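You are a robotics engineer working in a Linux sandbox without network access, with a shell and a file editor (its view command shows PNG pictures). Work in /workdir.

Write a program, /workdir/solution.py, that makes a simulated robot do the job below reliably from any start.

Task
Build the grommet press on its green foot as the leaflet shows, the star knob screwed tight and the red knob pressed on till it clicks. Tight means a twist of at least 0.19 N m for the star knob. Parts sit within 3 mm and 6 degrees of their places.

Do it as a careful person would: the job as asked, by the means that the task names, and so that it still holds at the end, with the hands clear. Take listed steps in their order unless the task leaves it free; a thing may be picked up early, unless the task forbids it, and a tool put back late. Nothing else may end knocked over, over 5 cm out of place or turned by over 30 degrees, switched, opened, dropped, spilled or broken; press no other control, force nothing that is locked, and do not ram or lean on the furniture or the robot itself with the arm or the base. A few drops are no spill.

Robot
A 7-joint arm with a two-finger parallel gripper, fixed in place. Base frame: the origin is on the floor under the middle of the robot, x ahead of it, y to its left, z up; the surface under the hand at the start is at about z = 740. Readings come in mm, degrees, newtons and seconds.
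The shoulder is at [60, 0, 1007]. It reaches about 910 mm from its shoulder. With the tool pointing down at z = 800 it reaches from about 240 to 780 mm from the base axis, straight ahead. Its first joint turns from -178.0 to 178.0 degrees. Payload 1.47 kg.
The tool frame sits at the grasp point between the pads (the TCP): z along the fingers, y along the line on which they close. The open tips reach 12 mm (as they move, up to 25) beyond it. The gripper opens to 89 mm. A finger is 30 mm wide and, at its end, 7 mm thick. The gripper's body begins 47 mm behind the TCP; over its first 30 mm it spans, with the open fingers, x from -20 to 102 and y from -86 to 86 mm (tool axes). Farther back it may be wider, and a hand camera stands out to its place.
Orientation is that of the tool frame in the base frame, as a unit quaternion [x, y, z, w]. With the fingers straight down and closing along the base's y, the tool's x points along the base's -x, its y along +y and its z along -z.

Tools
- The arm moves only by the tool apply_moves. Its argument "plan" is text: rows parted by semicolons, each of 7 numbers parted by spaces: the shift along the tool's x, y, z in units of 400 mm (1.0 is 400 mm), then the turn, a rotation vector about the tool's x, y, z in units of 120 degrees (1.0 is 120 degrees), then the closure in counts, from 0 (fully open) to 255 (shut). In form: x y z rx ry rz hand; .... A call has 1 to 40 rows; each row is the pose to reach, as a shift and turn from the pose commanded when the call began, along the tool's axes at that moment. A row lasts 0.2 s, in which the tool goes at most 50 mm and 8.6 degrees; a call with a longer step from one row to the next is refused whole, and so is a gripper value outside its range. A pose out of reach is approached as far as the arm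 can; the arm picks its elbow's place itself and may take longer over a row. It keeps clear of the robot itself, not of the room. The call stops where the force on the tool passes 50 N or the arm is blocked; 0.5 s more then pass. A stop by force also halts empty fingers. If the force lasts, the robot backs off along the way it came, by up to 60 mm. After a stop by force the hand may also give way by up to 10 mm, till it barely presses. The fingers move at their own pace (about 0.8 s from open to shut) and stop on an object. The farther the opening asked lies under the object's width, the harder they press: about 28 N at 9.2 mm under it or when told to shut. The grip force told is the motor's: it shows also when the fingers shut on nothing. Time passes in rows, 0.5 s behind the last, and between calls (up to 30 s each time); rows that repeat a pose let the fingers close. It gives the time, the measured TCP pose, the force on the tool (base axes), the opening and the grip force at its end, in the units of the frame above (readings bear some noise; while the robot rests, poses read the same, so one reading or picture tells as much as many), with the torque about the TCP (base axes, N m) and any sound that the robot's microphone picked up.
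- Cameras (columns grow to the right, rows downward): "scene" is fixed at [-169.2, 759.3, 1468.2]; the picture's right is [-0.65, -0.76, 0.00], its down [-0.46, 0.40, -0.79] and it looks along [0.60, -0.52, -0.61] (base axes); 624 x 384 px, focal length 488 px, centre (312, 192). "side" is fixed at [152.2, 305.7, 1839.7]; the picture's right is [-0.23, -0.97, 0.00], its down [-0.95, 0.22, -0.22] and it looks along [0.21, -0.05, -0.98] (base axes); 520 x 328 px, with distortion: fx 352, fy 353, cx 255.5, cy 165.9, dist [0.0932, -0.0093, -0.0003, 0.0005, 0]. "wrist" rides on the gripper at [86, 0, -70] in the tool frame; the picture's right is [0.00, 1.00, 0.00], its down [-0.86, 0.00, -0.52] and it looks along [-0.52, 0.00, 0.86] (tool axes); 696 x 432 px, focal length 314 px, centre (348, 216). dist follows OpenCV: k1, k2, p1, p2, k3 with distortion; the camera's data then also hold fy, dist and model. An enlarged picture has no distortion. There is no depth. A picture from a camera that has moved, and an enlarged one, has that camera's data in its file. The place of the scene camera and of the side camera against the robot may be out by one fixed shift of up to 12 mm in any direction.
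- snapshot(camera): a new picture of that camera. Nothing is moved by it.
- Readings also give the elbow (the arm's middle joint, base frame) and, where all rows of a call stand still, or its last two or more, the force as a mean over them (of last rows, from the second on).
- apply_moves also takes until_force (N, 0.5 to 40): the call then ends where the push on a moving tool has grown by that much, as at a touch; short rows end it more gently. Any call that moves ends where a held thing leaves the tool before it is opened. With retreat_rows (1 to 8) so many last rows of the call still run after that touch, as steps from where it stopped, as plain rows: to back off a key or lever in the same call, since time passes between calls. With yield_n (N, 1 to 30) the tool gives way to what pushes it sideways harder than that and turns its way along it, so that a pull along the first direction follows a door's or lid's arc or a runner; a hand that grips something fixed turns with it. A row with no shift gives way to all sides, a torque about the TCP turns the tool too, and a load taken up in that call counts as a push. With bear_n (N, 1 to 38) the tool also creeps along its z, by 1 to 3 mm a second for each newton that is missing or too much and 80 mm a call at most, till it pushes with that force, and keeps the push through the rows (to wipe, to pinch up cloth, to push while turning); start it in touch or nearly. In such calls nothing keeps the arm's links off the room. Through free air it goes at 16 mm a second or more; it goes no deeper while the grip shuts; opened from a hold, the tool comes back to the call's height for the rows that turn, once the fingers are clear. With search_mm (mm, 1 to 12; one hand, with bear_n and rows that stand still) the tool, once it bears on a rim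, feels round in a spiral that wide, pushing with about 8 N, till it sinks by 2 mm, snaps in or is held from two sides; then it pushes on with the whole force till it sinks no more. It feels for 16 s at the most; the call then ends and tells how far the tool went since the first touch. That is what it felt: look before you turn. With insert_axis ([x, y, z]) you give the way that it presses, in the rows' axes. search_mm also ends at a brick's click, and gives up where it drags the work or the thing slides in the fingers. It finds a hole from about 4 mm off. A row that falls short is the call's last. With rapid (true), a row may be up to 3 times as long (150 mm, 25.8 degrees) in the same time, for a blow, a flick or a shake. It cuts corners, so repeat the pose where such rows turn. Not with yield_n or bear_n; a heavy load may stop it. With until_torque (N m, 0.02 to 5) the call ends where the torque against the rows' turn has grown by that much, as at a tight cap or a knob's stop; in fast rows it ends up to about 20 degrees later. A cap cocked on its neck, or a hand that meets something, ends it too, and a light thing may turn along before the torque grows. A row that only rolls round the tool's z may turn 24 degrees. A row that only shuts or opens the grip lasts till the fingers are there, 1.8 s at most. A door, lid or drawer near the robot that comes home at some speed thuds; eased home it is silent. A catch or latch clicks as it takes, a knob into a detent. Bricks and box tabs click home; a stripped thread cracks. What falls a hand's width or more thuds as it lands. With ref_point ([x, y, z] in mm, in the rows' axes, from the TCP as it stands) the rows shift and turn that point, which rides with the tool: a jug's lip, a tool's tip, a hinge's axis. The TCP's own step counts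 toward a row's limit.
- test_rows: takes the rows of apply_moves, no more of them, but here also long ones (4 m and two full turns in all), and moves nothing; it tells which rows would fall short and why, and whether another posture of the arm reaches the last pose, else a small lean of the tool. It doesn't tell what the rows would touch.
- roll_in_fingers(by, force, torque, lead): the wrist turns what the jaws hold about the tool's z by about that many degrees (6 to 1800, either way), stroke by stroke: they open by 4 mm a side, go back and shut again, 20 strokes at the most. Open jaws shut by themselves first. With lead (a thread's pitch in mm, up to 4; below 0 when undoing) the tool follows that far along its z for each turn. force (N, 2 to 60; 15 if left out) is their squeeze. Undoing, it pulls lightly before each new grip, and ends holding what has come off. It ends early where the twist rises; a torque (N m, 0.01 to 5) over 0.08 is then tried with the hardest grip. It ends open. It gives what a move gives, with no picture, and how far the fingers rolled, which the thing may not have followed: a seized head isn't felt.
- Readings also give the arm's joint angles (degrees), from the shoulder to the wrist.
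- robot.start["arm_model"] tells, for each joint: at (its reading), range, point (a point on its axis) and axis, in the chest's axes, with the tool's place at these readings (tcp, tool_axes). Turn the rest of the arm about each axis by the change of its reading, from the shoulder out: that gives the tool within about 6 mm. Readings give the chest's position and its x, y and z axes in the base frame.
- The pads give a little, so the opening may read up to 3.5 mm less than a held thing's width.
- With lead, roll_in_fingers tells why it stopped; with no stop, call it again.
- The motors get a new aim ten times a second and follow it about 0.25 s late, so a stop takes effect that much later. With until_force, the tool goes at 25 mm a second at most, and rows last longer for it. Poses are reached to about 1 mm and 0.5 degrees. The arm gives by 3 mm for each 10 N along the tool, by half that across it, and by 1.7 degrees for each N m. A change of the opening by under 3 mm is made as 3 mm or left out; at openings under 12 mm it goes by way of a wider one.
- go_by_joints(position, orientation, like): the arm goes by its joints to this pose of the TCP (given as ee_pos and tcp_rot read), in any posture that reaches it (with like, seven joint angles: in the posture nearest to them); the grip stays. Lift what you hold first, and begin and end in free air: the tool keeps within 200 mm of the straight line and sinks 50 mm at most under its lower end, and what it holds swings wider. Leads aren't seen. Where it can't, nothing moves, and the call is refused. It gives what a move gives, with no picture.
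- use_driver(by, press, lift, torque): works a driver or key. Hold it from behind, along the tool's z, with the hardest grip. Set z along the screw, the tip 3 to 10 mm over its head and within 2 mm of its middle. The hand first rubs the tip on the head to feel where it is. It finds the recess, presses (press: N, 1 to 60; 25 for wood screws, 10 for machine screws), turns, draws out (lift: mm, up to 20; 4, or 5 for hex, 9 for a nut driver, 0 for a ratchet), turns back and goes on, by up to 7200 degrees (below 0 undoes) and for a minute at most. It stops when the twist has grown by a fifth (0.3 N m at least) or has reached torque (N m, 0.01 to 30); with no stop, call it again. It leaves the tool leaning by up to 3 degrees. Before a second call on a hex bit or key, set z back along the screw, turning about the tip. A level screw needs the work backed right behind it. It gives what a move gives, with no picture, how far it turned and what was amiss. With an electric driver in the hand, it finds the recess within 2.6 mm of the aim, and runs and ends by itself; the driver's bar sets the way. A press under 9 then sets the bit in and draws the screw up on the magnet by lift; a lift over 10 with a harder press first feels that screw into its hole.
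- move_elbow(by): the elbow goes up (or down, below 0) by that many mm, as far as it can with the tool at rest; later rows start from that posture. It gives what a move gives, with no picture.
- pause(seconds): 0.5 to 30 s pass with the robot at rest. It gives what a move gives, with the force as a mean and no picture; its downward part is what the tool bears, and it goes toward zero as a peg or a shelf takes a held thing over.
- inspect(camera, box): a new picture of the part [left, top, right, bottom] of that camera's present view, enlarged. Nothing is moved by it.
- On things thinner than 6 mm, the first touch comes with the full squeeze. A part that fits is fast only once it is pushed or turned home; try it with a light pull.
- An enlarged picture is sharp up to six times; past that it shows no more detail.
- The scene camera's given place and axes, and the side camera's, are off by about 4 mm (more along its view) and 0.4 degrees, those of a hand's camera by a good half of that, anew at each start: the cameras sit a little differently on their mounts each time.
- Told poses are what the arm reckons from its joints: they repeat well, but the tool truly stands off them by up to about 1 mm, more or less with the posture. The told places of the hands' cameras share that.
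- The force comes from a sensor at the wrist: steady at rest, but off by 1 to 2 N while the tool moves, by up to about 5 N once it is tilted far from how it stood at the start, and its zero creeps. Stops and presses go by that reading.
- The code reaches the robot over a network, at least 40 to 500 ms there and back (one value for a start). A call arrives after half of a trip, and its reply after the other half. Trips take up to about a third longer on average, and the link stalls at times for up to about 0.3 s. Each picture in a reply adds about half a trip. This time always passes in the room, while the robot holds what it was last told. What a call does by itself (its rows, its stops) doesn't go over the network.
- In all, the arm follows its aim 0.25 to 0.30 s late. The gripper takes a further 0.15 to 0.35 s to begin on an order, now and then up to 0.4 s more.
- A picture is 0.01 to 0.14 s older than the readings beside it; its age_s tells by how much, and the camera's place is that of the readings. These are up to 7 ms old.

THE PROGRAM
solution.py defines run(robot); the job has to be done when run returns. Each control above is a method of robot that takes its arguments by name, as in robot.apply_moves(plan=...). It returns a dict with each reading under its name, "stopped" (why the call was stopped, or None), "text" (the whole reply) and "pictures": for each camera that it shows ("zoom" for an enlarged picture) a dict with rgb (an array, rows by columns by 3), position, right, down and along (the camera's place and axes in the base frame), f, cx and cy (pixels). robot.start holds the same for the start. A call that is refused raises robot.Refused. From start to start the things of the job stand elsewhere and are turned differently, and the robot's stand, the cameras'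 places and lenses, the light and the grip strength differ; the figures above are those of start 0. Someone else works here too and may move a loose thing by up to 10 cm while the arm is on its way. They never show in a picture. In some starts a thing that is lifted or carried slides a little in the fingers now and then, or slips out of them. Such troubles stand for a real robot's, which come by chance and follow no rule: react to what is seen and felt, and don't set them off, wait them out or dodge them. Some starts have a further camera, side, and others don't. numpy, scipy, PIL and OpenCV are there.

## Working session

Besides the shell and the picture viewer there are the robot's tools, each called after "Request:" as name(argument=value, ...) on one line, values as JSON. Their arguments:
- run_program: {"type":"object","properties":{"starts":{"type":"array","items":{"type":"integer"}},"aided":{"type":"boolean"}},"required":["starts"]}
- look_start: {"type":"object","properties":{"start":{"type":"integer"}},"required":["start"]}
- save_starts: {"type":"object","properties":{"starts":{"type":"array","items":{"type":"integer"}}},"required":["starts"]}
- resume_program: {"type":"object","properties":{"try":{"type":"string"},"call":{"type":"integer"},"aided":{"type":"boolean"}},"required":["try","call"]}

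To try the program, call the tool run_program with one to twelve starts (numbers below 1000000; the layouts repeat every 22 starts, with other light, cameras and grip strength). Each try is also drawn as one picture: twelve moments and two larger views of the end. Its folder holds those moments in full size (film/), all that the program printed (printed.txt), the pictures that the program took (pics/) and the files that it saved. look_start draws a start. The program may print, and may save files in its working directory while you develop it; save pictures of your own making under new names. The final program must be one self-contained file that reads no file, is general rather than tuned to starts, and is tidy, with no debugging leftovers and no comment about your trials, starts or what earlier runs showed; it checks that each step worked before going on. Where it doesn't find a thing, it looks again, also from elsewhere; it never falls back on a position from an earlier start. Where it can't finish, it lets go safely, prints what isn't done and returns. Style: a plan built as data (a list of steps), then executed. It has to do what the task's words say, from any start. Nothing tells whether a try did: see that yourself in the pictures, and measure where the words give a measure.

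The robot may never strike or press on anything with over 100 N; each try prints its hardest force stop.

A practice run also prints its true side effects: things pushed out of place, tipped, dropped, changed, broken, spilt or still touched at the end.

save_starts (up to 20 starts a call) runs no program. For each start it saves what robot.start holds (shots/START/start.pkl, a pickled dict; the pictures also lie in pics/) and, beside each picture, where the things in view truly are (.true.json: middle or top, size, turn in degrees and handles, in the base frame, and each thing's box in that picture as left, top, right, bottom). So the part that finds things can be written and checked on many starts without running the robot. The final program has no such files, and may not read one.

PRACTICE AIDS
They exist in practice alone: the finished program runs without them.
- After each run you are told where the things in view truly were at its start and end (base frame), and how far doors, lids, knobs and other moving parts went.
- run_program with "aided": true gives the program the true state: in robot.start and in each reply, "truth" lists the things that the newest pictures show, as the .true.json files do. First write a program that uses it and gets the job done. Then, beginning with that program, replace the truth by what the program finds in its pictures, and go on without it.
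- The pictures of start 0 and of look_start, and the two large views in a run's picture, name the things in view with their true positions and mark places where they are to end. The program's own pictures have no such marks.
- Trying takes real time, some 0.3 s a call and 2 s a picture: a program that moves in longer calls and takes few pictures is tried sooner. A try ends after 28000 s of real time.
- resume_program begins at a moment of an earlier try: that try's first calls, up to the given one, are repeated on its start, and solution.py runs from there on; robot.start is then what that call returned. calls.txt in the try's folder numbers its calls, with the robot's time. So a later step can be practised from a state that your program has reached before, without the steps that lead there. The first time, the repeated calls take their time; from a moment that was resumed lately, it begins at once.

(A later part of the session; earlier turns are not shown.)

View /workdir/runs/024_start19/film.png

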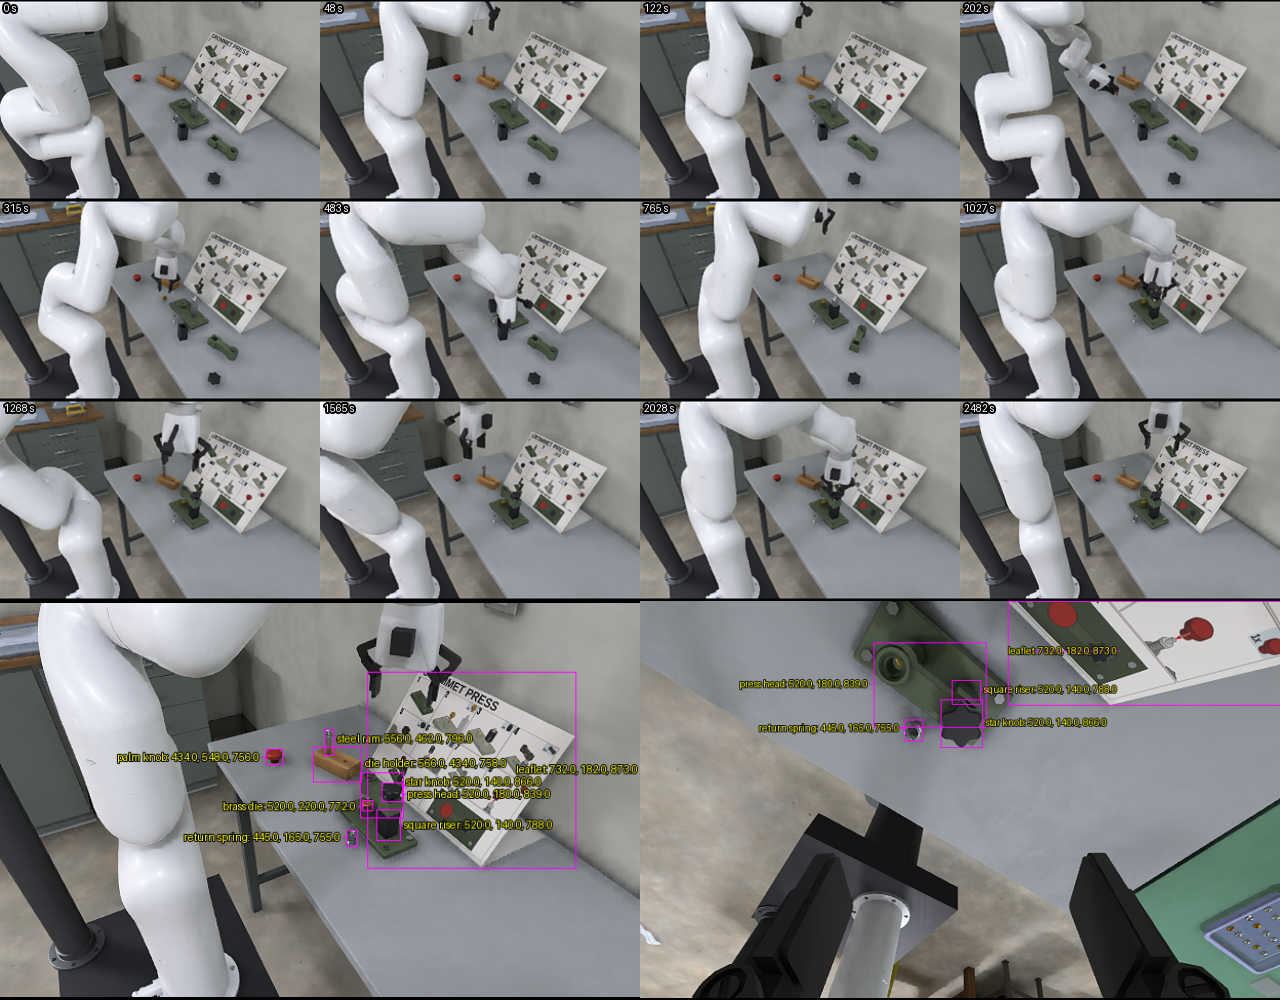

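```bash
cd /workdir; sed -n 385,470p runs/024_start19/calls.txt | cut -c1-100 | tr '\n' ';'; echo; ls runs/024_start19/pics | grep -E '^(39|4[0-6])[0-9]?_.*png'; cat dev/src/30_vision*
```

```text
385 866.2 s apply_moves;386 867.9 s apply_moves;387 869.6 s apply_moves;388 875.3 s apply_moves;389 875.6 s inspect;390 876.8 s apply_moves;391 877.9 s apply_moves;392 879.5 s apply_moves;393 879.6 s inspect;394 881.6 s apply_moves;395 882.7 s apply_moves;396 890.4 s apply_moves;397 890.5 s inspect;398 890.9 s inspect;399 892.2 s apply_moves;400 893.4 s apply_moves;401 895.1 s apply_moves;402 961.4 s roll_in_fingers;403 1027.0 s roll_in_fingers;404 1052.8 s roll_in_fingers;405 1054.0 s apply_moves;406 1056.4 s apply_moves;407 1056.5 s inspect;408 1058.8 s apply_moves;409 1061.9 s apply_moves;410 1063.9 s apply_moves;411 1065.0 s apply_moves;412 1067.6 s apply_moves;413 1067.7 s snapshot;414 1068.8 s apply_moves;415 1072.8 s apply_moves;416 1072.9 s snapshot;417 1074.0 s apply_moves;418 1080.7 s apply_moves;419 1082.1 s apply_moves;420 1082.2 s snapshot;421 1083.3 s apply_moves;422 1087.2 s apply_moves;423 1087.3 s snapshot;424 1088.6 s apply_moves;425 1091.5 s apply_moves;426 1091.6 s inspect;427 1092.7 s apply_moves;428 1096.2 s apply_moves;429 1096.3 s inspect;430 1098.9 s apply_moves;431 1101.3 s apply_moves;432 1101.5 s inspect;433 1102.8 s apply_moves;434 1103.8 s apply_moves;435 1105.1 s apply_moves;436 1105.2 s inspect;437 1107.2 s apply_moves;438 1108.3 s apply_moves;439 1109.4 s apply_moves;440 1110.7 s apply_moves;441 1112.2 s apply_moves;442 1114.3 s apply_moves;443 1116.3 s apply_moves;444 1119.8 s apply_moves;445 1121.7 s apply_moves;446 1122.7 s apply_moves;447 1129.1 s apply_moves;448 1129.2 s snapshot;449 1130.3 s apply_moves;450 1135.6 s apply_moves;451 1135.7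 s snapshot;452 1136.8 s apply_moves;453 1143.3 s apply_moves;454 1143.4 s snapshot;455 1144.5 s apply_moves;456 1149.9 s apply_moves;457 1150.0 s snapshot;458 1151.2 s apply_moves;459 1154.0 s apply_moves;460 1154.2 s inspect;461 1155.2 s apply_moves;462 1158.9 s apply_moves;463 1159.0 s inspect;464 1161.4 s apply_moves;465 1165.3 s apply_moves;466 1165.4 s inspect;467 1166.6 s apply_moves;468 1167.7 s apply_moves;469 1169.1 s apply_moves;470 1169.2 s inspect;
392_wrist.png
396_wrist.png
400_wrist.png
403_zoom.png
406_zoom.png
409_zoom.png
413_zoom.png
419_zoom.png
423_zoom.png
428_zoom.png
429_zoom.png
435_zoom.png
440_zoom.png
444_zoom.png
448_zoom.png
449_zoom.png
460_zoom.png
466_wrist.png
469_wrist.png


# ---------------------------------------------------------------- pictures and edge fitting

class View:
    """A picture with its camera.

    `free` marks the pixels that are of use, and `others` lists things that may hide the one that is looked at.
    """

    def __init__(self, picture, mount=None):
        self.rgb = np.ascontiguousarray(picture["rgb"])
        self.f = picture["f"]
        self.centre = np.array([picture["cx"], picture["cy"]]) - 0.5
        axes = np.column_stack([picture["right"], picture["down"], picture["along"]])
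        self.told = frame(picture["position"], Rotation.from_matrix(axes).as_rotvec(degrees=True))
        self.pose = self.told if mount is None else self.told @ mount
        self.free = np.ones(self.rgb.shape[:2], np.uint8)
        self.tone = np.sqrt(self.rgb.astype(np.float32) + 8)
        self.slopes, self.others = {}, []

    @property
    def eye(self):
        return self.pose[:3, 3]

    def local(self, points):
        return (points - self.eye) @ self.pose[:3, :3]

    def project(self, points):
        local = self.local(points)
        return self.centre + self.f * local[..., :2] / np.maximum(local[..., 2:], 1.0)

    def scale(self, point):
        """Pixels to the mm at this point."""
        return self.f / max(self.local(point)[2], 1.0)

    def silhouette(self, shape, pose):
        mask = np.zeros_like(self.free)
        for points in shape.hull:
            pixels = np.clip(self.project(apply(pose, points)), -20000, 20000)
            cv2.fillConvexPoly(mask, cv2.convexHull(np.round(pixels).astype(np.int32)), 1)
        return mask

    def cover(self, shape, pose, margin=1.5):
        """Leaves out the pixels of a thing that stands in the way."""
        width = 2 * int(min(25, margin * self.scale(apply(pose, shape.middle)))) + 3
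        self.free[cv2.dilate(self.silhouette(shape, pose), np.ones((width, width), np.uint8)) > 0] = 0

    def shows(self, pixels):
        return sample(self.free, pixels, cv2.INTER_NEAREST) > 0

    def slope(self, blur):
        """The products of the colour's slopes at this blur, and the level of their grain."""
        blur = 0.8 * 1.5 ** max(0, round(np.log(blur / 0.8) / np.log(1.5)))
        if blur not in self.slopes:
            tone = cv2.GaussianBlur(self.tone, (0, 0), blur)
            dx, dy = (cv2.Sobel(tone, cv2.CV_32F, *order, scale=blur / 8) for order in ((1, 0), (0, 1)))
            products = np.dstack([(dx * dx).sum(2), (dx * dy).sum(2), (dy * dy).sum(2)])
            self.slopes[blur] = products, np.sqrt(np.median(products[::4, ::4, 0]))
        return self.slopes[blur]

    def edge_strength(self, pixels, normals, blur):
        """How steeply the colour changes along the normals rather than across them, in units of a faint edge."""
        products, grain = self.slope(blur)
        xx, xy, yy = np.moveaxis(sample(products, pixels), -1, 0)
        across = normals[..., 0] ** 2 * xx + 2 * normals[..., 0] * normals[..., 1] * xy + normals[..., 1] ** 2 * yy
        along = xx + yy - across
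        return np.maximum(np.sqrt(np.maximum(across, 0)) - np.sqrt(np.maximum(along, 0)), 0) / (0.05 + 2 * grain)

    def edges(self, shape, pose):
        """The shape's edge points in view: in its own frame, as pixels, and their normals in the picture."""
        points, ways = shape.edges(apply(inverse(pose), self.eye))
        for other, other_pose in self.others:
            into = inverse(other_pose)
            seen = ~other.hides(apply(into @ pose, points), apply(into, self.eye), 120, 0.5)
            points, ways = points[seen], ways[seen]
        pixels = self.project(apply(pose, points))
        along = unit(self.project(apply(pose, points + 0.1 * ways)) - pixels)
        seen = self.shows(pixels)
        return points[seen], pixels[seen], (along[:, ::-1] * [1, -1])[seen]


def sample(image, pixels, method=cv2.INTER_LINEAR):
    """The image's values at the pixels; zero outside it."""
    flat = pixels.reshape(-1, 2).astype(np.float32)
    padded = np.vstack([flat, np.zeros((1024 - len(flat) % 1024, 2), np.float32)]).reshape(-1, 1024, 2)
    values = cv2.remap(image, padded, None, method)
    return values.reshape(-1, *image.shape[2:])[:len(flat)].reshape(pixels.shape[:-1] + image.shape[2:])


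def nudged(shape, pose, shift=(0, 0, 0), turn=(0, 0, 0)):
    """The pose after a shift and a turn about the shape's middle, both in base axes."""
    middle = apply(pose, shape.middle)
    return frame(middle + shift, turn) @ frame(-middle) @ pose


def edge_scores(shape, pose, views, shifts, width):
    """How well the shape's edges, taken as `width` mm wide, match the views after each shift: 0 to 1."""
    total, count = np.zeros(len(shifts)), 0
    for view in views:
        points, _, normals = view.edges(shape, pose)
        stride = 1 + len(points) * len(shifts) // 100000
        if len(points):
            pixels = view.project(apply(pose, points[::stride]) + shifts[:, None])
            strength = view.edge_strength(pixels, normals[::stride], width * view.scale(apply(pose, shape.middle)))
            total += len(points) * (strength / (strength + 1)).mean(1)
            count += len(points)
    return total / max(count, 30)


def edge_score(shape, pose, views, width=0.15):
    return edge_scores(shape, pose, views, np.zeros((1, 3)), width)[0]


def certainty(shape, pose, views):
    """Like the edge score, but along the direction that fits worst, so that one straight line can't earn it."""
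    scores = []
    for view in views:
        _, pixels, normals = view.edges(shape, pose)
        strength = view.edge_strength(pixels, normals, 0.25 * view.scale(apply(pose, shape.middle)))
        found, due = (np.linalg.eigvalsh(weights * normals.T @ normals)[0]
                      for weights in (strength / (strength + 1), 1))
        scores.append(found / max(due, 3))
    return np.mean(scores or 0)


def peaks(shape, pose, views, reach, step, axes=BASE):
    """The poses on a grid that fit better than their neighbours, the best first.

    `reach` gives how far to look in each shift and turn along the axes.
    """
    shifts = grid(*(span(far, step) for far in reach[:3])) @ axes.T
    turns = grid(*(span(far, np.degrees(1.5 * step / shape.radius)) for far in reach[3:])) @ axes.T
    poses = [nudged(shape, pose, turn=turn) for turn in turns]
    scores = np.array([edge_scores(shape, pose, views, shifts, 0.55 * step) for pose in poses])
    while scores.max() >= 0:
        turn, shift = np.unravel_index(scores.argmax(), scores.shape)
        yield shifted(poses[turn], shifts[shift])
        scores[np.ix_(np.radians(np.linalg.norm(wrap(turns - turns[turn]), axis=1)) * shape.radius < 3.5 * step,
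                      np.linalg.norm(shifts - shifts[shift], axis=1) < 2.5 * step)] = -1


def search(*arguments):
    return next(peaks(*arguments))


def edge_offsets(view, pixels, normals, reach):
    """How far along its normal each point's edge lies, in pixels, and how sure that is."""
    step = max(0.5, reach / 6)
    offsets = np.arange(-12, 13) * step
    strength = view.edge_strength(pixels[:, None] + offsets[:, None] * normals[:, None], normals[:, None], step)
    before, here, after = strength[:, :-2], strength[:, 1:-1], strength[:, 2:]
    merit = (here > before) * (here >= after) * here ** 2 / (here ** 2 + 1) * np.exp(-(offsets[1:-1] / reach) ** 2)
    best = np.arange(len(pixels)), merit.argmax(1)
    fine = 0.5 * (after[best] - before[best]) / np.maximum(2 * here[best] - before[best] - after[best], 1e-6)
    return offsets[1:-1][best[1]] + step * np.clip(fine, -0.5, 0.5), merit[best]


def edge_equations(shape, pose, view, reach, axes):
    """Linear equations that tie changes of the pose and of the camera's mount to the edges found, in mm."""
    points, pixels, normals = view.edges(shape, pose)
    scale = view.scale(apply(pose, shape.middle))
    offsets, weights = edge_offsets(view, pixels, normals, max(reach * scale, 1.2))
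    local = view.local(apply(pose, points))
    pull = np.column_stack([normals, -(normals * local[:, :2]).sum(1) / local[:, 2]]) * view.f / local[:, 2:] / scale
    push, lever = pull @ view.pose[:3, :3].T @ axes, (points - shape.middle) @ pose[:3, :3].T @ axes
    rows = np.hstack([push, np.radians(np.cross(lever, push)), -pull, -np.radians(np.cross(local, pull))])
    return rows, offsets / scale, weights


def refine(shape, pose, views, spread, reaches=(1.2, 0.8, 0.5, 0.35, 0.25), axes=BASE, mount_spread=None):
    """Fits the shape's edges to the views; `spread` tells how far each shift and turn may be out.

    With `mount_spread` the mount of the views' camera is fitted too, and the views are set by it.
    """
    spread = np.concatenate([spread, np.zeros(6) if mount_spread is None else mount_spread])
    change, start, cameras = np.zeros(12), pose, [view.pose for view in views]
    for reach in reaches:
        found = [edge_equations(shape, pose, view, reach, axes) for view in views]
        rows, offsets, weights = (np.concatenate(column) for column in zip(*found))
        scaled, step = rows * spread, np.zeros(12)
        for _ in range(4):
            trust = weights / (1 + ((offsets - scaled @ step) / (0.6 * reach)) ** 2) / (2.5 * reach) ** 2
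            step = np.linalg.solve(scaled.T @ (trust[:, None] * scaled) + np.eye(12),
                                   scaled.T @ (trust * offsets) - change)
        change += step
        pose = nudged(shape, start, *(change * spread)[:6].reshape(2, 3) @ axes.T)
        if mount_spread is not None:
            for view, camera in zip(views, cameras):
                view.pose = camera @ frame(*(change * spread)[6:].reshape(2, 3))
    return pose


def fitted(shape, pose, views, reach, step, axes=BASE, spread=None):
    """The pose searched for within `reach`, then refined; `spread` is as in refine."""
    if spread is None:
        spread = np.minimum(reach, step * np.array([1, 1, 1, 2, 2, 2]))
    pose = search(shape, pose, views, reach, step, axes)
    return refine(shape, pose, views, spread, step * np.array([1.5, 1, 0.6, 0.45, 0.35]), axes)


def best_of(shape, poses, views, width=0.25):
    """The pose whose edges match the views best, with its score."""
    return max(((edge_score(shape, pose, views, width), pose) for pose in poses), key=lambda find: find[0])


def slid(shape, pose, views, reach):
    """The pose of a resting thing, slid and turned on its ground until its edges fit."""
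    turn = min(1.5 * reach, shape.yaws(pose) / 2)
    spins = shape.spins(pose) if reach > 3 else [pose]
    if len(spins) > 1:
        spins = [search(shape, spin, views, (reach, reach, 0, 0, 0, turn), 1.0) for spin in spins]
        pose, reach, turn = best_of(shape, spins, views, 0.4)[1], 1.5, 10
    sag = 0.0 if tilt_of(pose) < 2 else 1.0
    spread = (0.7, 0.7, 0.5, sag, sag, min(turn, 3))
    return fitted(shape, pose, views, (reach, reach, 0, 0, 0, turn), 0.7, spread=spread)


def settled(part, views, at, grounds):
    """The best pose for a part that has come to rest in some way near a point."""
    step, found = max(1.5, part.radius / 22), []
    for turn, ground in product(RESTS[part], grounds):
        rest = standing(*at[:2], 0, ground) @ part.resting(turn)
        turn = part.yaws(rest) / 2
        rough = [refine(part, pose, views, (1, 1, 0, 0, 0, min(turn, 6)), (2, 1.2, 0.8))
                 for pose in islice(peaks(part, rest, views, (18, 18, 0, 0, 0, turn), step), 8)]
        found.append(best_of(part, [slid(part, best_of(part, rough, views, 0.35)[1], views, 3.5)], views))
    found.sort(key=lambda find: -find[0])
    if found[0][0] < 0.5:
        propped = [search(part, raised(pose, 6), views, (8, 8, 10, 22, 22, 15), 1.6 * step) for _, pose in found[:2]]
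        propped = [fitted(part, pose, views, (2, 2, 2, 4, 4, 4), 0.6 * step) for pose in propped]
        score, pose = best_of(part, propped, views)
        found.append((score - 0.08, pose))
    return max(found, key=lambda find: find[0])[1]


def perched(part, seat, depth, views):
    """The best pose for a part that is on its seat or up to `depth` short of it."""
    start = raised(seat, depth / 2)
    turn = 30 if part is STAR else 2 if part.period else 0
    found = [search(part, pose, views, (0.7, 0.7, depth / 2 + 2, 0, 0, turn), 0.7) for pose in part.spins(start)]
    pose = best_of(part, found, views, 0.3)[1]
    return refine(part, pose, views, (0.3, 0.3, 0.7, 0.3, 0.3, 2 if turn or len(found) > 1 else 0))
```

```bash
cd /workdir/dev; cat src/35_survey* src/50_bench*
```

```text
# ---------------------------------------------------------------- finding things on the table

def ramp(values, zero, one):
    return np.clip((values - zero) / (one - zero), 0, 1)


def table_colour(view, around):
    """The log colour of the table top near a point."""
    pixels = view.project(grid(around[0] + span(200, 10), around[1] + span(200, 10), [TABLE]))
    pixels = pixels[view.shows(pixels)]
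    colours = sample(view.rgb, pixels) if len(pixels) > 100 else view.rgb[view.free > 0]
    return np.median(np.log(colours.astype(np.float32) + 6), axis=0)


def tints(view, around):
    """For each material, how much each pixel looks like it (0 to 1), judged against the table's grey."""
    logs = np.log(cv2.GaussianBlur(view.rgb.astype(np.float32), (0, 0), 0.7) + 6) - table_colour(view, around)
    light = logs[..., 1]
    red, blue = logs[..., 0] - light, logs[..., 2] - light
    grey = ramp(np.hypot(red, blue), 0.24, 0.14)
    ground = cv2.medianBlur(view.rgb[..., 1], 2 * int(22 * view.scale(np.append(around[:2], TABLE))) + 3)
    speckle = np.abs(light - cv2.GaussianBlur(light, (0, 0), 2.0)) * ramp(ground, 20, 45)
    return {"green": ramp(blue, -0.08, -0.17) * ramp(red, 0.01, -0.04) * ramp(red, -0.42, -0.3) * ramp(light, 0.3, 0.1),
            "red": ramp(red, 0.55, 0.8),
            "wood": ramp(red, 0.12, 0.2) * ramp(red, 0.7, 0.55) * ramp(blue, -0.2, -0.3),
            "brass": ramp(blue, -0.65, -0.9) * ramp(red, 1.0, 0.8),
            "black": ramp(light, -0.5, -0.85) * grey,
            "paper": ramp(light, 0.05, 0.25) * grey,
            "steel": ramp(cv2.GaussianBlur(speckle, (0, 0), 1.0), 0.02, 0.09) * grey}


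class Chart:
    """What several views show over a square of the table, on a grid."""

    CELL = 3.0

    def __init__(self, views, centre, reach):
        self.views, self.masks = views, [view.free.copy() for view in views]
        self.tints = [tints(view, centre) for view in views]
        self.xs, self.ys = (middle + span(reach, self.CELL) for middle in centre[:2])
        self.cells = grid(self.xs, self.ys, [TABLE]).reshape(len(self.xs), len(self.ys), 3)

    def layer(self, tint, height):
        """How much each cell at this height has the tint, as a mean over the views that show it."""
        total, count = 0.0, 0.0
        for view, maps in zip(self.views, self.tints):
            pixels = view.project(self.cells + height * UP)
            shown = view.shows(pixels)
            total, count = total + shown * sample(maps[tint], pixels), count + shown
        return (total / np.maximum(count, 1)).astype(np.float32)

    def guesses(self, shape, rest, period, count, allowed=None):
        """The likeliest poses of a shape that rests on the table as `rest` does, turned by any yaw."""
        top = apply(rest, shape.skin)[:, 2].max()
        heights = [12.0] if shape is FOOT else [min(top, 20) * 0.7, top * 0.85]
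        layers = [self.layer(shape.tint, height) for height in heights]
        side = span(shape.radius + np.linalg.norm(apply(rest, shape.middle)[:2]) + 15, self.CELL)
        best, best_yaw = np.full(self.cells.shape[:2], -9, np.float32), np.zeros(self.cells.shape[:2])
        for yaw in np.arange(0, period, 10.0) if period else [0.0]:
            score = 0.0
            for height, layer in zip(heights, layers):
                points = apply(inverse(frame(turn=(0, 0, yaw)) @ rest), grid(side, side, [height]))
                inside = (shape.depth(points, hollow=False) > 0).astype(np.uint8).reshape(len(side), -1)
                ring = cv2.dilate(inside, np.ones((9, 9), np.uint8)) - cv2.dilate(inside, np.ones((3, 3), np.uint8))
                kernel = inside / max(inside.sum(), 1) - ring / max(ring.sum(), 1)
                score = score + cv2.filter2D(layer, -1, kernel.astype(np.float32)) / len(heights)
            best_yaw[score > best] = yaw
            best = np.maximum(best, score)
        if allowed is not None:
            best[~allowed(self.cells)] = -9
        found = []
        while len(found) < count and best.max() > 0.12:
            i, j = np.unravel_index(best.argmax(), best.shape)
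            found.append((float(best[i, j]), standing(self.xs[i], self.ys[j], best_yaw[i, j]) @ rest))
            best[np.linalg.norm(self.cells - self.cells[i, j], axis=2) < max(18, 0.4 * shape.radius)] = -9
        return found

    def likeness(self, shape, pose):
        """The share of the shape's picture that has its tint."""
        total = count = 0.0
        for view, maps in zip(self.views, self.tints):
            inside = (view.silhouette(shape, pose) & view.free) > 0
            total, count = total + maps[shape.tint][inside].sum(), count + inside.sum()
        return total / max(count, 20)

    def finds(self, shape, turns, allowed):
        """Where a thing may lie that rests in one of these ways, the likeliest place first."""
        found = []
        for rest in map(shape.resting, turns):
            yaws = shape.yaws(rest)
            long = shape.radius > 45
            flips, turn = (0, 180) if long and yaws == 360 else (0,), min(yaws / 2, 15 if long else 180)
            for score, guess in self.guesses(shape, rest, min(yaws, 180), 3, allowed):
                ways = [search(shape, spin, self.views, (6, 6, 0, 0, 0, turn), 1.5)
                        for flip in flips for spin in shape.spins(nudged(shape, guess, turn=(0, 0, flip)))[::5]]
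                pose = best_of(shape, ways, self.views, 0.8)[1]
                pose = refine(shape, pose, self.views, (2, 2, 0, 0, 0, min(turn, 3)), (2.5, 2, 1.5))
                found.append((score + edge_score(shape, pose, self.views, 0.8), pose))
        places = []
        for _, pose in sorted(found, key=lambda find: -find[0]):
            if all(np.linalg.norm(apply(pose, shape.middle) - apply(other, shape.middle)) > 25 for other in places):
                places.append(pose)
        note("finds", shape.name, sorted([find[0] for find in found])[::-1][:4], [apply(pose, shape.middle) for pose in places[:3]])
        return places

    def leave_out(self, things, outline=None):
        """Leaves out the pixels of these things, and those outside the outline of these points."""
        for view, mask in zip(self.views, self.masks):
            view.free = mask.copy()
            for shape, pose in things:
                view.cover(shape, pose, 2.0)
            if outline is not None:
                pixels = np.round(view.project(outline[view.local(outline)[:, 2] > 50])).astype(np.int32)
                view.free &= cv2.fillConvexPoly(np.zeros_like(mask), cv2.convexHull(pixels), 1)

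    def leaflet(self, site):
        """The leaflet's pose behind the foot, by the step from paper to ground along its lower edges."""
        slope = LEAFLET.bodies[0].lean
        rim = [((x, 8 * slope, 8), (x, -8, 0)) for x in np.linspace(-200, 200, 21)]
        rim += [((203 * side, z * slope, z), (218 * side, z * slope, z))
                for side in (-1, 1) for z in range(10, 190, 15)]
        shifts, best = grid(np.arange(50, 300, 6.0), span(300, 8), [0.0]), (-1, None)
        for turn in span(24, 2):
            pose = site @ frame(turn=(0, 0, turn - 90))
            points = apply(pose, rim) + (shifts @ site[:3, :3].T)[:, None, None]
            score = 0.0
            for view, maps in zip(self.views, self.tints):
                pixels = view.project(points)
                paper = sample(maps["paper"], pixels)
                score = score + ((paper[..., 0] - paper[..., 1]) * view.shows(pixels).all(2)).sum(1)
            if score.max() > best[0]:
                best = score.max(), shifted(pose, site[:3, :3] @ shifts[score.argmax()])
        return refine(LEAFLET, best[1], self.views, (4, 4, 0, 0, 0, 1), (5, 3, 2))


# ---------------------------------------------------------------- looking with the hand's camera

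class Eye:
    """The camera on the hand."""

    def __init__(self, arm):
        self.arm, self.mount = arm, np.eye(4)
        self.whole = View(arm.robot.snapshot(camera="wrist")["pictures"]["wrist"])
        self.seat = inverse(arm.pose) @ self.whole.told

    def look(self, point=None, radius=None):
        """A picture of all it sees, or enlarged to this radius round a point; the fingers are left out."""
        if point is None:
            picture = self.arm.robot.snapshot(camera="wrist")["pictures"]["wrist"]
        else:
            self.whole.pose = self.arm.pose @ self.seat @ self.mount
            size = np.array(self.whole.free.shape[::-1])
            half = np.clip(radius * self.whole.scale(point) / size[1], 1 / 12, 1 / 2) * size
            middle = np.clip(self.whole.project(point), half, size - half)
            box = [int(round(value)) for value in (*(middle - half), *(middle + half))]
            picture = self.arm.robot.inspect(camera="wrist", box=box)["pictures"]["zoom"]
        view = View(picture, self.mount)
        view.cover(Hand(self.arm.opening), self.arm.pose)
        return view

    def station(self, at, facing):
        """A tool pose in reach that puts the camera about there, facing about that way."""
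        roll = np.clip(wrap(facing + 180 - self.arm.bearing(at)), -155, 155)
        pose = tool_pose(at, roll + self.arm.bearing(at))
        return self.arm.within_reach(shifted(pose, at - apply(pose, self.seat[:3, 3])), 25)


class Bench:
    """Knows where the things stand."""

    # Camera places over the foot: along it, behind it, and the way to face (0 is towards its back).
    STATIONS = ((90, -40, 90), (150, -200, -35), (-150, -200, 35), (-90, -40, -90))
    OVERHEAD = TABLE + 410
    # The table top's middle and half sizes, in the frame of the site.
    TOP = (48, 0), (258, 548)

    def __init__(self, arm, eye):
        self.arm, self.eye = arm, eye
        self.poses, self.surveys = {}, 0

    def go_high(self, pose):
        """Goes to a pose over everything that stands on the table."""
        here = self.arm.pose
        up = self.arm.within_reach(raised(here, max(0, min(pose[2, 3], TABLE + 300) - here[2, 3])))
        self.arm.move(up)
        self.arm.move(*self.arm.sweep(self.arm.pose, pose))

    def find_foot(self):
        """Finds the foot from afar, then goes over it and tells it from its picture in the leaflet."""
        ahead = np.append(520 * unit(self.arm.pose[:2, 3]), TABLE)
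        views = [self.eye.look(), View(self.arm.robot.snapshot(camera="scene")["pictures"]["scene"])]
        guesses = [guess for some in (views, views[:1], views[1:])
                   for guess in Chart(some, ahead, 560).guesses(FOOT, FOOT.resting((0, 0, 0)), 180, 2)]
        for _, guess in sorted(guesses, key=lambda guess: -guess[0]):
            middle = apply(guess, FOOT.middle)
            self.go_high(self.eye.station(np.append(middle[:2] * 0.75, self.OVERHEAD), self.arm.bearing(middle)))
            view = self.eye.look()
            for _, near in Chart([view], middle, 200).guesses(FOOT, FOOT.resting((0, 0, 0)), 180, 2):
                close = self.eye.look(apply(near, FOOT.middle), 110)
                ways = [nudged(FOOT, near, turn=(0, 0, turn)) for turn in (0, 180)]
                ways = [refine(FOOT, search(FOOT, pose, [close], (8, 8, 0, 0, 0, 7), 1.5), [close], (2, 2, 3, 0, 0, 2),
                               (3, 2, 1.2, 0.8)) for pose in ways]
                scores = [edge_score(FOOT, pose, [close], 0.4) for pose in ways]
                note("foot", scores)
                if max(scores) > 0.55:
                    best = ways[np.argmax(scores)]
                    return standing(*best[:2, 3], yaw_of(best))
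        self.surveys += 1
        bearing = (0, 40, -40, 75, -75)[self.surveys % 5]
        self.go_high(self.eye.station(apply(frame(turn=(0, 0, bearing)), (330, 0, self.OVERHEAD)), bearing))
        raise Trouble("the foot wasn't found")

    def calibrate(self, foot):
        """Views the foot from four sides, and fits its place together with the camera's mount."""
        views, seen = [], []
        middle = apply(foot, FOOT.middle)
        side = np.sign(self.arm.roll(self.arm.pose))
        for roll, height in ((135, 235), (45, 200), (-45, 235), (-135, 200)):
            self.go_high(tool_pose((*middle[:2], TABLE + height), side * roll + self.arm.bearing(middle)))
            views.append(self.eye.look(middle + 15 * UP, 70))
            pose = search(FOOT, foot, views[-1:], (9, 9, 0, 0, 0, 0), 1.0)
            seen.append(refine(FOOT, pose, views[-1:], (3, 3, 4, 0, 0, 2), (2.5, 2, 1.5, 1, 0.6, 0.4)))
        foot = standing(*np.mean(seen, axis=0)[:2, 3], yaw_of(np.mean(seen, axis=0)))
        shift = np.mean([(foot - pose)[:3, 3] @ view.pose[:3, :3] for view, pose in zip(views, seen)], axis=0)
        for view in views:
            view.pose = view.pose @ frame(shift)
        foot = refine(FOOT, foot, views, (1, 1, 0, 0, 0, 1), mount_spread=(1, 1, 1, 0.15, 0.15, 0.15))
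        note("calibrate", foot[:3, 3], yaw_of(foot), [edge_score(FOOT, foot, [view], 0.25) for view in views])
        if edge_score(FOOT, foot, views, 0.25) < 0.35:
            raise Trouble("the foot's edges didn't fit")
        self.poses[FOOT], self.eye.mount = foot, inverse(views[0].told) @ views[0].pose

    @property
    def site(self):
        """The frame under the foot's middle whose x points to the foot's back, away from the robot."""
        foot = self.poses[FOOT]
        middle = apply(foot, FOOT.middle)
        return standing(*middle[:2], yaw_of(foot) + 90 * np.sign(foot[:3, 1] @ (middle - self.arm.shoulder)))

    def overviews(self):
        """A chart from four places over the table, which differ from one time to the next."""
        spread, swing = ((1, 0), (1.5, 20), (0.6, -20))[self.surveys % 3]
        stations = [self.eye.station(apply(self.site, (behind, spread * along, self.OVERHEAD - TABLE)),
                                     yaw_of(self.site) + facing + swing * np.sign(along))
                    for along, behind, facing in self.STATIONS]
        views = []
        for pose in sorted(stations, key=lambda pose: -self.arm.roll(pose) * np.sign(self.arm.roll(self.arm.pose))):
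            self.go_high(pose)
            views.append(self.eye.look())
        self.surveys += 1
        return Chart(views, self.site[:3, 3], 620)

    def viewpoints(self, point):
        """Two tool poses from which the camera sees a point from different sides."""
        hand, points, options = Hand(self.arm.opening), self.points(), []
        for roll, extra in product(span(150, 30), (0, 80)):
            facing, height = self.arm.bearing(point) + roll + 180, max(TABLE + 305 - point[2], 200) + extra
            pose = self.eye.station(apply(frame(point, (0, 0, facing)), (-0.55 * height, 0, height)), facing)
            sight = unit(apply(pose, self.eye.seat[:3, 3]) - point)
            along = (points - point) @ sight
            aside = np.linalg.norm(points - point - along[:, None] * sight, axis=1)[along > 25].min(initial=40)
            if hand.clearance(pose, points) > 25 and apply(inverse(self.site), pose[:3, 3])[0] < 170:
                options.append((aside - height / 20 - abs(roll - self.arm.roll(self.arm.pose)) / 40, roll, pose))
        if not options:
            raise Trouble("there's no room to look closely")
        options.sort(key=lambda option: -option[0])
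        others = [option for option in options if 80 < abs(wrap(option[1] - options[0][1])) < 160]
        return [option[2] for option in options[:1] + others[:1]]

    def inside(self, points, margin=0.0):
        """Which of the points lie over the table top, or no farther than the margin beyond it."""
        return (np.abs(apply(inverse(self.site), points)[..., :2] - self.TOP[0]) < np.add(self.TOP[1], margin)).all(-1)

    def free_of_walls(self, points):
        """Whether the points keep off the wall behind the table and off what stands beside it."""
        near = apply(inverse(self.site), points)
        return near[:, 0].max() < 295 and np.abs(near[:, 1]).max() < 680

    def on_table(self, points):
        """Which of the points lie where a loose thing can be."""
        leaflet = apply(inverse(self.poses[LEAFLET]), points)
        return self.inside(points, 12) & ~((np.abs(leaflet[..., 0]) < 210) & (leaflet[..., 1] > 0))

    def spot(self, chart, shape, turns, on_foot=False):
        """The places where the chart may show a thing, apart from all that is known."""
        steel = shape.tint == "steel"
        known = [(FITTINGS if other is FOOT and on_foot else other, pose) for other, pose in self.poses.items()
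                 if steel or other is not LEAFLET]
        chart.leave_out(known, chart.cells[self.inside(chart.cells)][::7] if steel else None)
        return chart.finds(shape, turns, self.on_table)

    def survey(self):
        """Finds the leaflet, and the things as they stand at first; what it misses is looked for when it's needed."""
        chart = self.overviews()
        self.poses[LEAFLET] = chart.leaflet(self.site)
        for shape in (HOLDER, PALM, HEAD, RISER, STAR, SPRING):
            places = self.spot(chart, shape, [(0, 0, 0)])
            if places and shape is HOLDER:
                places = sorted(HOLDER.twins(places[0]), key=lambda pose: -chart.likeness(DIE, pose @ POCKETS[DIE])
                                - edge_score(RAM, pose @ POCKETS[RAM], chart.views, 0.8))
                self.poses.update({part: places[0] @ pocket for part, pocket in POCKETS.items()})
            if places:
                self.poses[shape] = places[0]

    def take_stock(self, parts, socket):
        """Looks over the table again for the first of these parts, and for the others if they have moved.

        `socket` is the first part's seat with its depth. Gives the chart that it has made.
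        """
        self.poses.pop(parts[0], None)
        chart = self.overviews()
        for shape in (HOLDER, *parts):
            if shape in self.poses and edge_score(shape, self.poses[shape], chart.views, 0.8) < 0.3:
                note("gone", shape.name, edge_score(shape, self.poses[shape], chart.views, 0.8))
                del self.poses[shape]
        if HOLDER not in self.poses:
            self.poses.update(zip([HOLDER], self.spot(chart, HOLDER, [(0, 0, 0)])))
        for part in sorted(parts, key=lambda part: part.tint == "steel"):
            if part not in self.poses:
                sockets = [socket] if part is parts[0] else []
                if part in POCKETS and HOLDER in self.poses:
                    sockets += [(pose @ POCKETS[part], 12) for pose in HOLDER.twins(self.poses[HOLDER])]
                self.locate(part, chart, sockets)
        return chart

    def grounds(self, point):
        """The heights over the table of what a part near this point may rest on."""
        return [0] + [height for shape, height in ((FOOT, 16), (HOLDER, 36)) if shape in self.poses
                      and shape.depth(apply(inverse(self.poses[shape]), (*point[:2], TABLE + 7))) > -5]

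    def sightings(self, part, chart, sockets):
        """Looks closely at each place where a part may be, and gives its best pose there with the views."""
        for seat, depth in sockets:
            views = self.look_round(part, apply(raised(seat, depth / 2), part.middle), depth / 2 + 8)
            yield perched(part, seat, depth, views), views
        for on_foot, count in ((False, 2), (True, 1)):
            for pose in self.spot(chart, part, RESTS[part], on_foot)[:count]:
                middle = apply(pose, part.middle)
                views = self.look_round(part, middle, 25)
                yield settled(part, views, middle, self.grounds(middle)), views

    def locate(self, part, chart, sockets):
        """Takes the first clear sighting of a part, or else the best fair one."""
        best, found = 0.37, {}
        for pose, views in self.sightings(part, chart, sockets):
            score = certainty(part, pose, views)
            note("sighting", part.name, apply(pose, part.middle), "tilt", tilt_of(pose), "score", score, [keep(view, (part, pose)) for view in views])
            if score > best:
                best, found = score, {part: pose}
            if best > 0.47:
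                break
        self.poses.update(found)

    def points(self, *but):
        """Points on everything that stands on the table, but these things."""
        skins = [apply(pose, shape.skin) for shape, pose in self.poses.items() if shape not in but]
        return np.vstack(skins or [np.zeros((0, 3))])

    def gaps(self, points, but):
        """About how far the points keep from each of the things but one."""
        return [-shape.depth(apply(inverse(pose), points), hollow=False).max()
                for shape, pose in self.poses.items() if shape is not but]

    def look_at(self, shape, point, radius):
        """A close picture round a point, set up for fitting this thing."""
        view = self.eye.look(point, radius)
        view.others = [(other, pose) for other, pose in self.poses.items() if other is not shape
                       and np.linalg.norm(apply(pose, other.skin) - point, axis=1).min() < 60]
        return view

    def look_closely(self, shape, pose, margin):
        return self.look_at(shape, apply(pose, shape.middle), shape.radius + margin)

    def look_round(self, part, point, margin):
        """Close pictures round a point from two sides."""
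        views = []
        for pose in self.viewpoints(point):
            self.go_high(pose)
            views.append(self.look_at(part, point, part.radius + margin))
        return views
```

```bash
cd /workdir; python3 - <<'E'
import glob,re,json
calls=[l.split() for l in open('runs/024_start19/calls.txt')]
pc=[c for c in calls if c[-1] in('inspect','snapshot')]
pics=sorted([p for p in glob.glob('runs/024_start19/pics/*.png') if not p.split('/')[-1].startswith('000')],key=lambda p:int(re.match(r'\d+',p.split('/')[-1]).group()))
print(len(pc),len(pics))
for c,p in zip(pc,pics):
    if 380<int(c[0])<440: print(c,p)
E
cat runs/024_start19/pics/460_zoom.json; cat dev/src/20_parts*
```

```text
286 286
['384', '863.9', 's', 'inspect'] runs/024_start19/pics/435_zoom.png
['389', '875.6', 's', 'inspect'] runs/024_start19/pics/440_zoom.png
['393', '879.6', 's', 'inspect'] runs/024_start19/pics/444_zoom.png
['397', '890.5', 's', 'inspect'] runs/024_start19/pics/448_zoom.png
['398', '890.9', 's', 'inspect'] runs/024_start19/pics/449_zoom.png
['407', '1056.5', 's', 'inspect'] runs/024_start19/pics/460_zoom.png
['413', '1067.7', 's', 'snapshot'] runs/024_start19/pics/466_wrist.png
['416', '1072.9', 's', 'snapshot'] runs/024_start19/pics/469_wrist.png
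['420', '1082.2', 's', 'snapshot'] runs/024_start19/pics/474_wrist.png
['423', '1087.3', 's', 'snapshot'] runs/024_start19/pics/477_wrist.png
['426', '1091.6', 's', 'inspect'] runs/024_start19/pics/480_zoom.png
['429', '1096.3', 's', 'inspect'] runs/024_start19/pics/483_zoom.png
['432', '1101.5', 's', 'inspect'] runs/024_start19/pics/486_zoom.png
['436', '1105.2', 's', 'inspect'] runs/024_start19/pics/490_zoom.png
{"position": [532.6, 55.4, 997.7], "right": [-0.99, -0.14, 0.0171], "down": [-0.1104, 0.8442, 0.5246], "along": [-0.0878, 0.5175, -0.8512], "f": 955.9, "cx": 348.0, "cy": 185.6, "age_s": 0.02}

# ---------------------------------------------------------------- the things of the job

# The foot's origin lies under its column; its x points to the die's boss.
THROAT = 80.0
COLUMN = (Body("box", [(10, 16), (10, 111), (8, 113)]), Body("round", [(5, 113), (5, 127), (4, 130)]))
BOSS = Body("round", [(18, 16), (18, 32)], [(5.1, 16), (5.1, 31), (6.2, 32)], at=(THROAT, 0), blank=(2,))
BOLTS = [Body("round", [(6.5, 14), (6.5, 21)], at=(40 + x, y), blank=(0,)) for x in (-80, 80) for y in (-30, 30)]
FOOT = Shape("foot", "green", 360,
             Body("box", [(44.5, 0.6), (44.5, 14)], longer=50, at=(40, 0)), *COLUMN, BOSS, *BOLTS)
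FITTINGS = Shape("fittings", "steel", 360, *COLUMN, *BOLTS)
HOLDER = Shape("holder", "wood", 180,
               Body("box", [(28, 0), (28, 36)], longer=32))
LEAFLET = Shape("leaflet", "paper", 360,
                Body("box", [(1, 0), (1, 265)], longer=209, lean=0.53))
DIE = Shape("die", "brass", 0,
            Body("round", [(4.75, 0), (4.75, 14)]), Body("round", [(11, 14), (11, 25), (10.1, 26)]),
            Body("round", [(3, 26), (2, 29)]))
RISER = Shape("riser", "black", 90,
              Body("box", [(16, 0), (16, 64)], [(11.75, 0), (10.25, 1.5), (10.25, 62.5), (11.75, 64)]))
HEAD = Shape("head", "green", 360,
             Body("box", [(18, 0), (18, 34)], [(11.75, 0), (10.25, 1.5), (10.25, 32.5), (11.75, 34)]),
             Body("box", [(11, 0), (11, 34)], longer=13, at=(41, 0)),
             Body("round", [(18, 0), (18, 34)], [(7.25, 0), (7.25, 32.4), (8.8, 34)], at=(THROAT, 0)),
             Body("round", [(16, 34), (16, 39)], [(11.2, 34), (11.2, 37.4), (12.8, 39)], at=(THROAT, 0)))
STAR = Shape("star knob", "black", 60,
             Body("round", [(11, 0), (11, 10)], [(5.5, 0)]), Body("star", [(19, 10), (19, 22.1), (17, 24)]))
SPRING = Shape("spring", "steel", 0,
               Coil(9.3, 1, [(0, 1), (1, 3), (6, 27), (7, 29)]))
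RAM = Shape("ram", "steel", 0,
            Body("round", [(7, 0), (7, 82)]), Body("round", [(12, 82), (12, 87.5)]),
            Body("round", [(5, 87.5), (5, 100.5), (3.5, 102)]))
PALM = Shape("red knob", "red", 0,
             Body("round", [(12, 0), (12, 16)], [(6.5, 0), (5.2, 1.3)]),
             Body("round", [(22, 16), (22, 26), (17.6, 30.3), (10, 32.3), (1, 33)], smooth=(2, 3), blank=(4,)))

# Where the die and the ram stand in their holder.
POCKETS = {DIE: frame((30, 0, 22)), RAM: frame((-30, 0, 5))}

# The ways in which a part can come to rest, as turns from upright; the later, the farther from it.
RESTS = {DIE: [(0, tilt, 0) for tilt in (0, 65, 90, 159, 180)],
         RISER: [(0, 0, 0), (0, 90, 0)],
         HEAD: [(0, 0, 0), (0, -90, 0), (90, 0, 0), (-90, 0, 0), (0, 183.5, 0)],
         STAR: [(tilt, 0, 0) for tilt in (0, 50, 90, 180)],
         SPRING: [(0, 0, 0), (0, 90, 0)],
         RAM: [(0, 0, 0), (0, 86.5, 0)],
         PALM: [(0, tilt, 0) for tilt in (0, 58, 90, 180)]}

# Where the pads may meet a part, the line they close along, and how wide it is there; the first is for fitting.
Grip = namedtuple("Grip", "at axis width")
GRIPS = {DIE: [Grip((0, 0, 21), Y, 22), Grip((0, 0, 17.5), Y, 22), Grip((0, 0, 14.5), Z, 29)],
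         RISER: [Grip((0, 0, 56), Y, 32), Grip((0, 0, 40), Y, 32), Grip((0, 0, 32), Z, 64)],
         HEAD: [Grip((41, 0, 17), Y, 22), Grip((THROAT, 0, 17), Y, 36), Grip((0, 0, 17), Y, 36),
                Grip((41, 0, 17), Z, 34), Grip((THROAT, 0, 19.5), Z, 39)],
         STAR: [Grip((0, 0, 17), Y, 37.5), Grip((0, 0, 17), X, 42.6), Grip((0, 0, 14), X, 42.6),
                Grip((0, 0, 12), Z, 24)],
         SPRING: [Grip((0, 0, 20), Y, 20.6), Grip((0, 0, 15), Y, 20.6), Grip((0, 0, 15), Z, 30)],
         RAM: [Grip((0, 0, 85), Y, 24), Grip((0, 0, 50), Y, 14), Grip((0, 0, 40), Y, 14)],
         PALM: [Grip((0, 0, 21), Y, 44), Grip((0, 0, 19), Y, 44), Grip((0, 0, 7), Y, 24), Grip((0, 0, 16.5), Z, 33)]}


class Hand:
    """The gripper at an opening, as boxes in the tool frame."""

    WIDEST, PAD = 88.8, 15.5

    def __init__(self, opening):
        gap, tip = opening / 2, self.tip(opening)
        finger = [(-self.PAD, self.PAD, gap, gap + 7, tip - 47, tip),
                  (-9, 9, gap, gap + 15, tip - 47, tip - 9),
                  (-15, 15, gap, gap + 18, tip - 62, tip - 38),
                  (-12, 12, gap, gap + 28, tip - 66, tip - 46),
                  (-12, 12, gap, min(gap + 40, 86), tip - 72, tip - 53),
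                  (-8, 8, 45, min(gap + 52, 87), -95, tip - 61)]
        trunk = [(-25, 25, -53, 53, -75, -45), (-38, 38, -53, 53, -150, -75), (-50, -25, -22, 22, -120, -68),
                 (68, 104, -14, 14, -90, -47), (30, 90, -7, 7, -125, -78), (-50, 50, -50, 50, -300, -150)]
        other = [(x0, x1, -y1, -y0, z0, z1) for x0, x1, y0, y1, z0, z1 in finger]
        boxes = np.array(finger + other + trunk, float).reshape(-1, 3, 2)
        self.centres = boxes.mean(2).T[..., None].astype(np.float32)
        self.halves = np.ptp(boxes, axis=2).T[..., None].astype(np.float32) / 2
        self.bounds = boxes.min((0, 2))[:, None], boxes.max((0, 2))[:, None]
        self.hull = [grid(*box) for box in boxes[[0, 1, 2, 6, 7, 8]]]
        self.middle = np.zeros(3)
        self.corners = np.vstack([grid(*box) for box in boxes])

    @staticmethod
    def tip(opening):
        """How far the fingertips reach beyond the TCP."""
        return float(np.interp(opening, (0, 19, 37, 54, 72, 89), (24.5, 25.5, 24.6, 22.4, 18.3, 12.4)))

    def clearance(self, pose, points, enough=30.0):
        """The distance from the gripper at this pose to the nearest of the points, up to `enough`."""
        local = pose[:3, :3].T @ points.T - (pose[:3, 3] @ pose[:3, :3])[:, None]
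        near = ((local > self.bounds[0] - enough) & (local < self.bounds[1] + enough)).all(0)
        local = np.ascontiguousarray(local[:, near], np.float32)
        gaps = np.maximum(np.abs(local[:, None] - self.centres) - self.halves, 0)
        return float(np.sqrt((gaps * gaps).sum(0).min(initial=enough ** 2)))
```

```bash
cd /workdir; python3 - <<'E'
from PIL import Image
n=[440,444,448,460,480,483,486,490]
W=Image.new('RGB',(696*2,432*4))
for i,k in enumerate(n):
    im=Image.open(f'runs/024_start19/pics/{k}_zoom.png').convert('RGB'); W.paste(im,((i%2)*696,(i//2)*432))
W.save('tmp/a.png')
E
```

```text
(no output)
```

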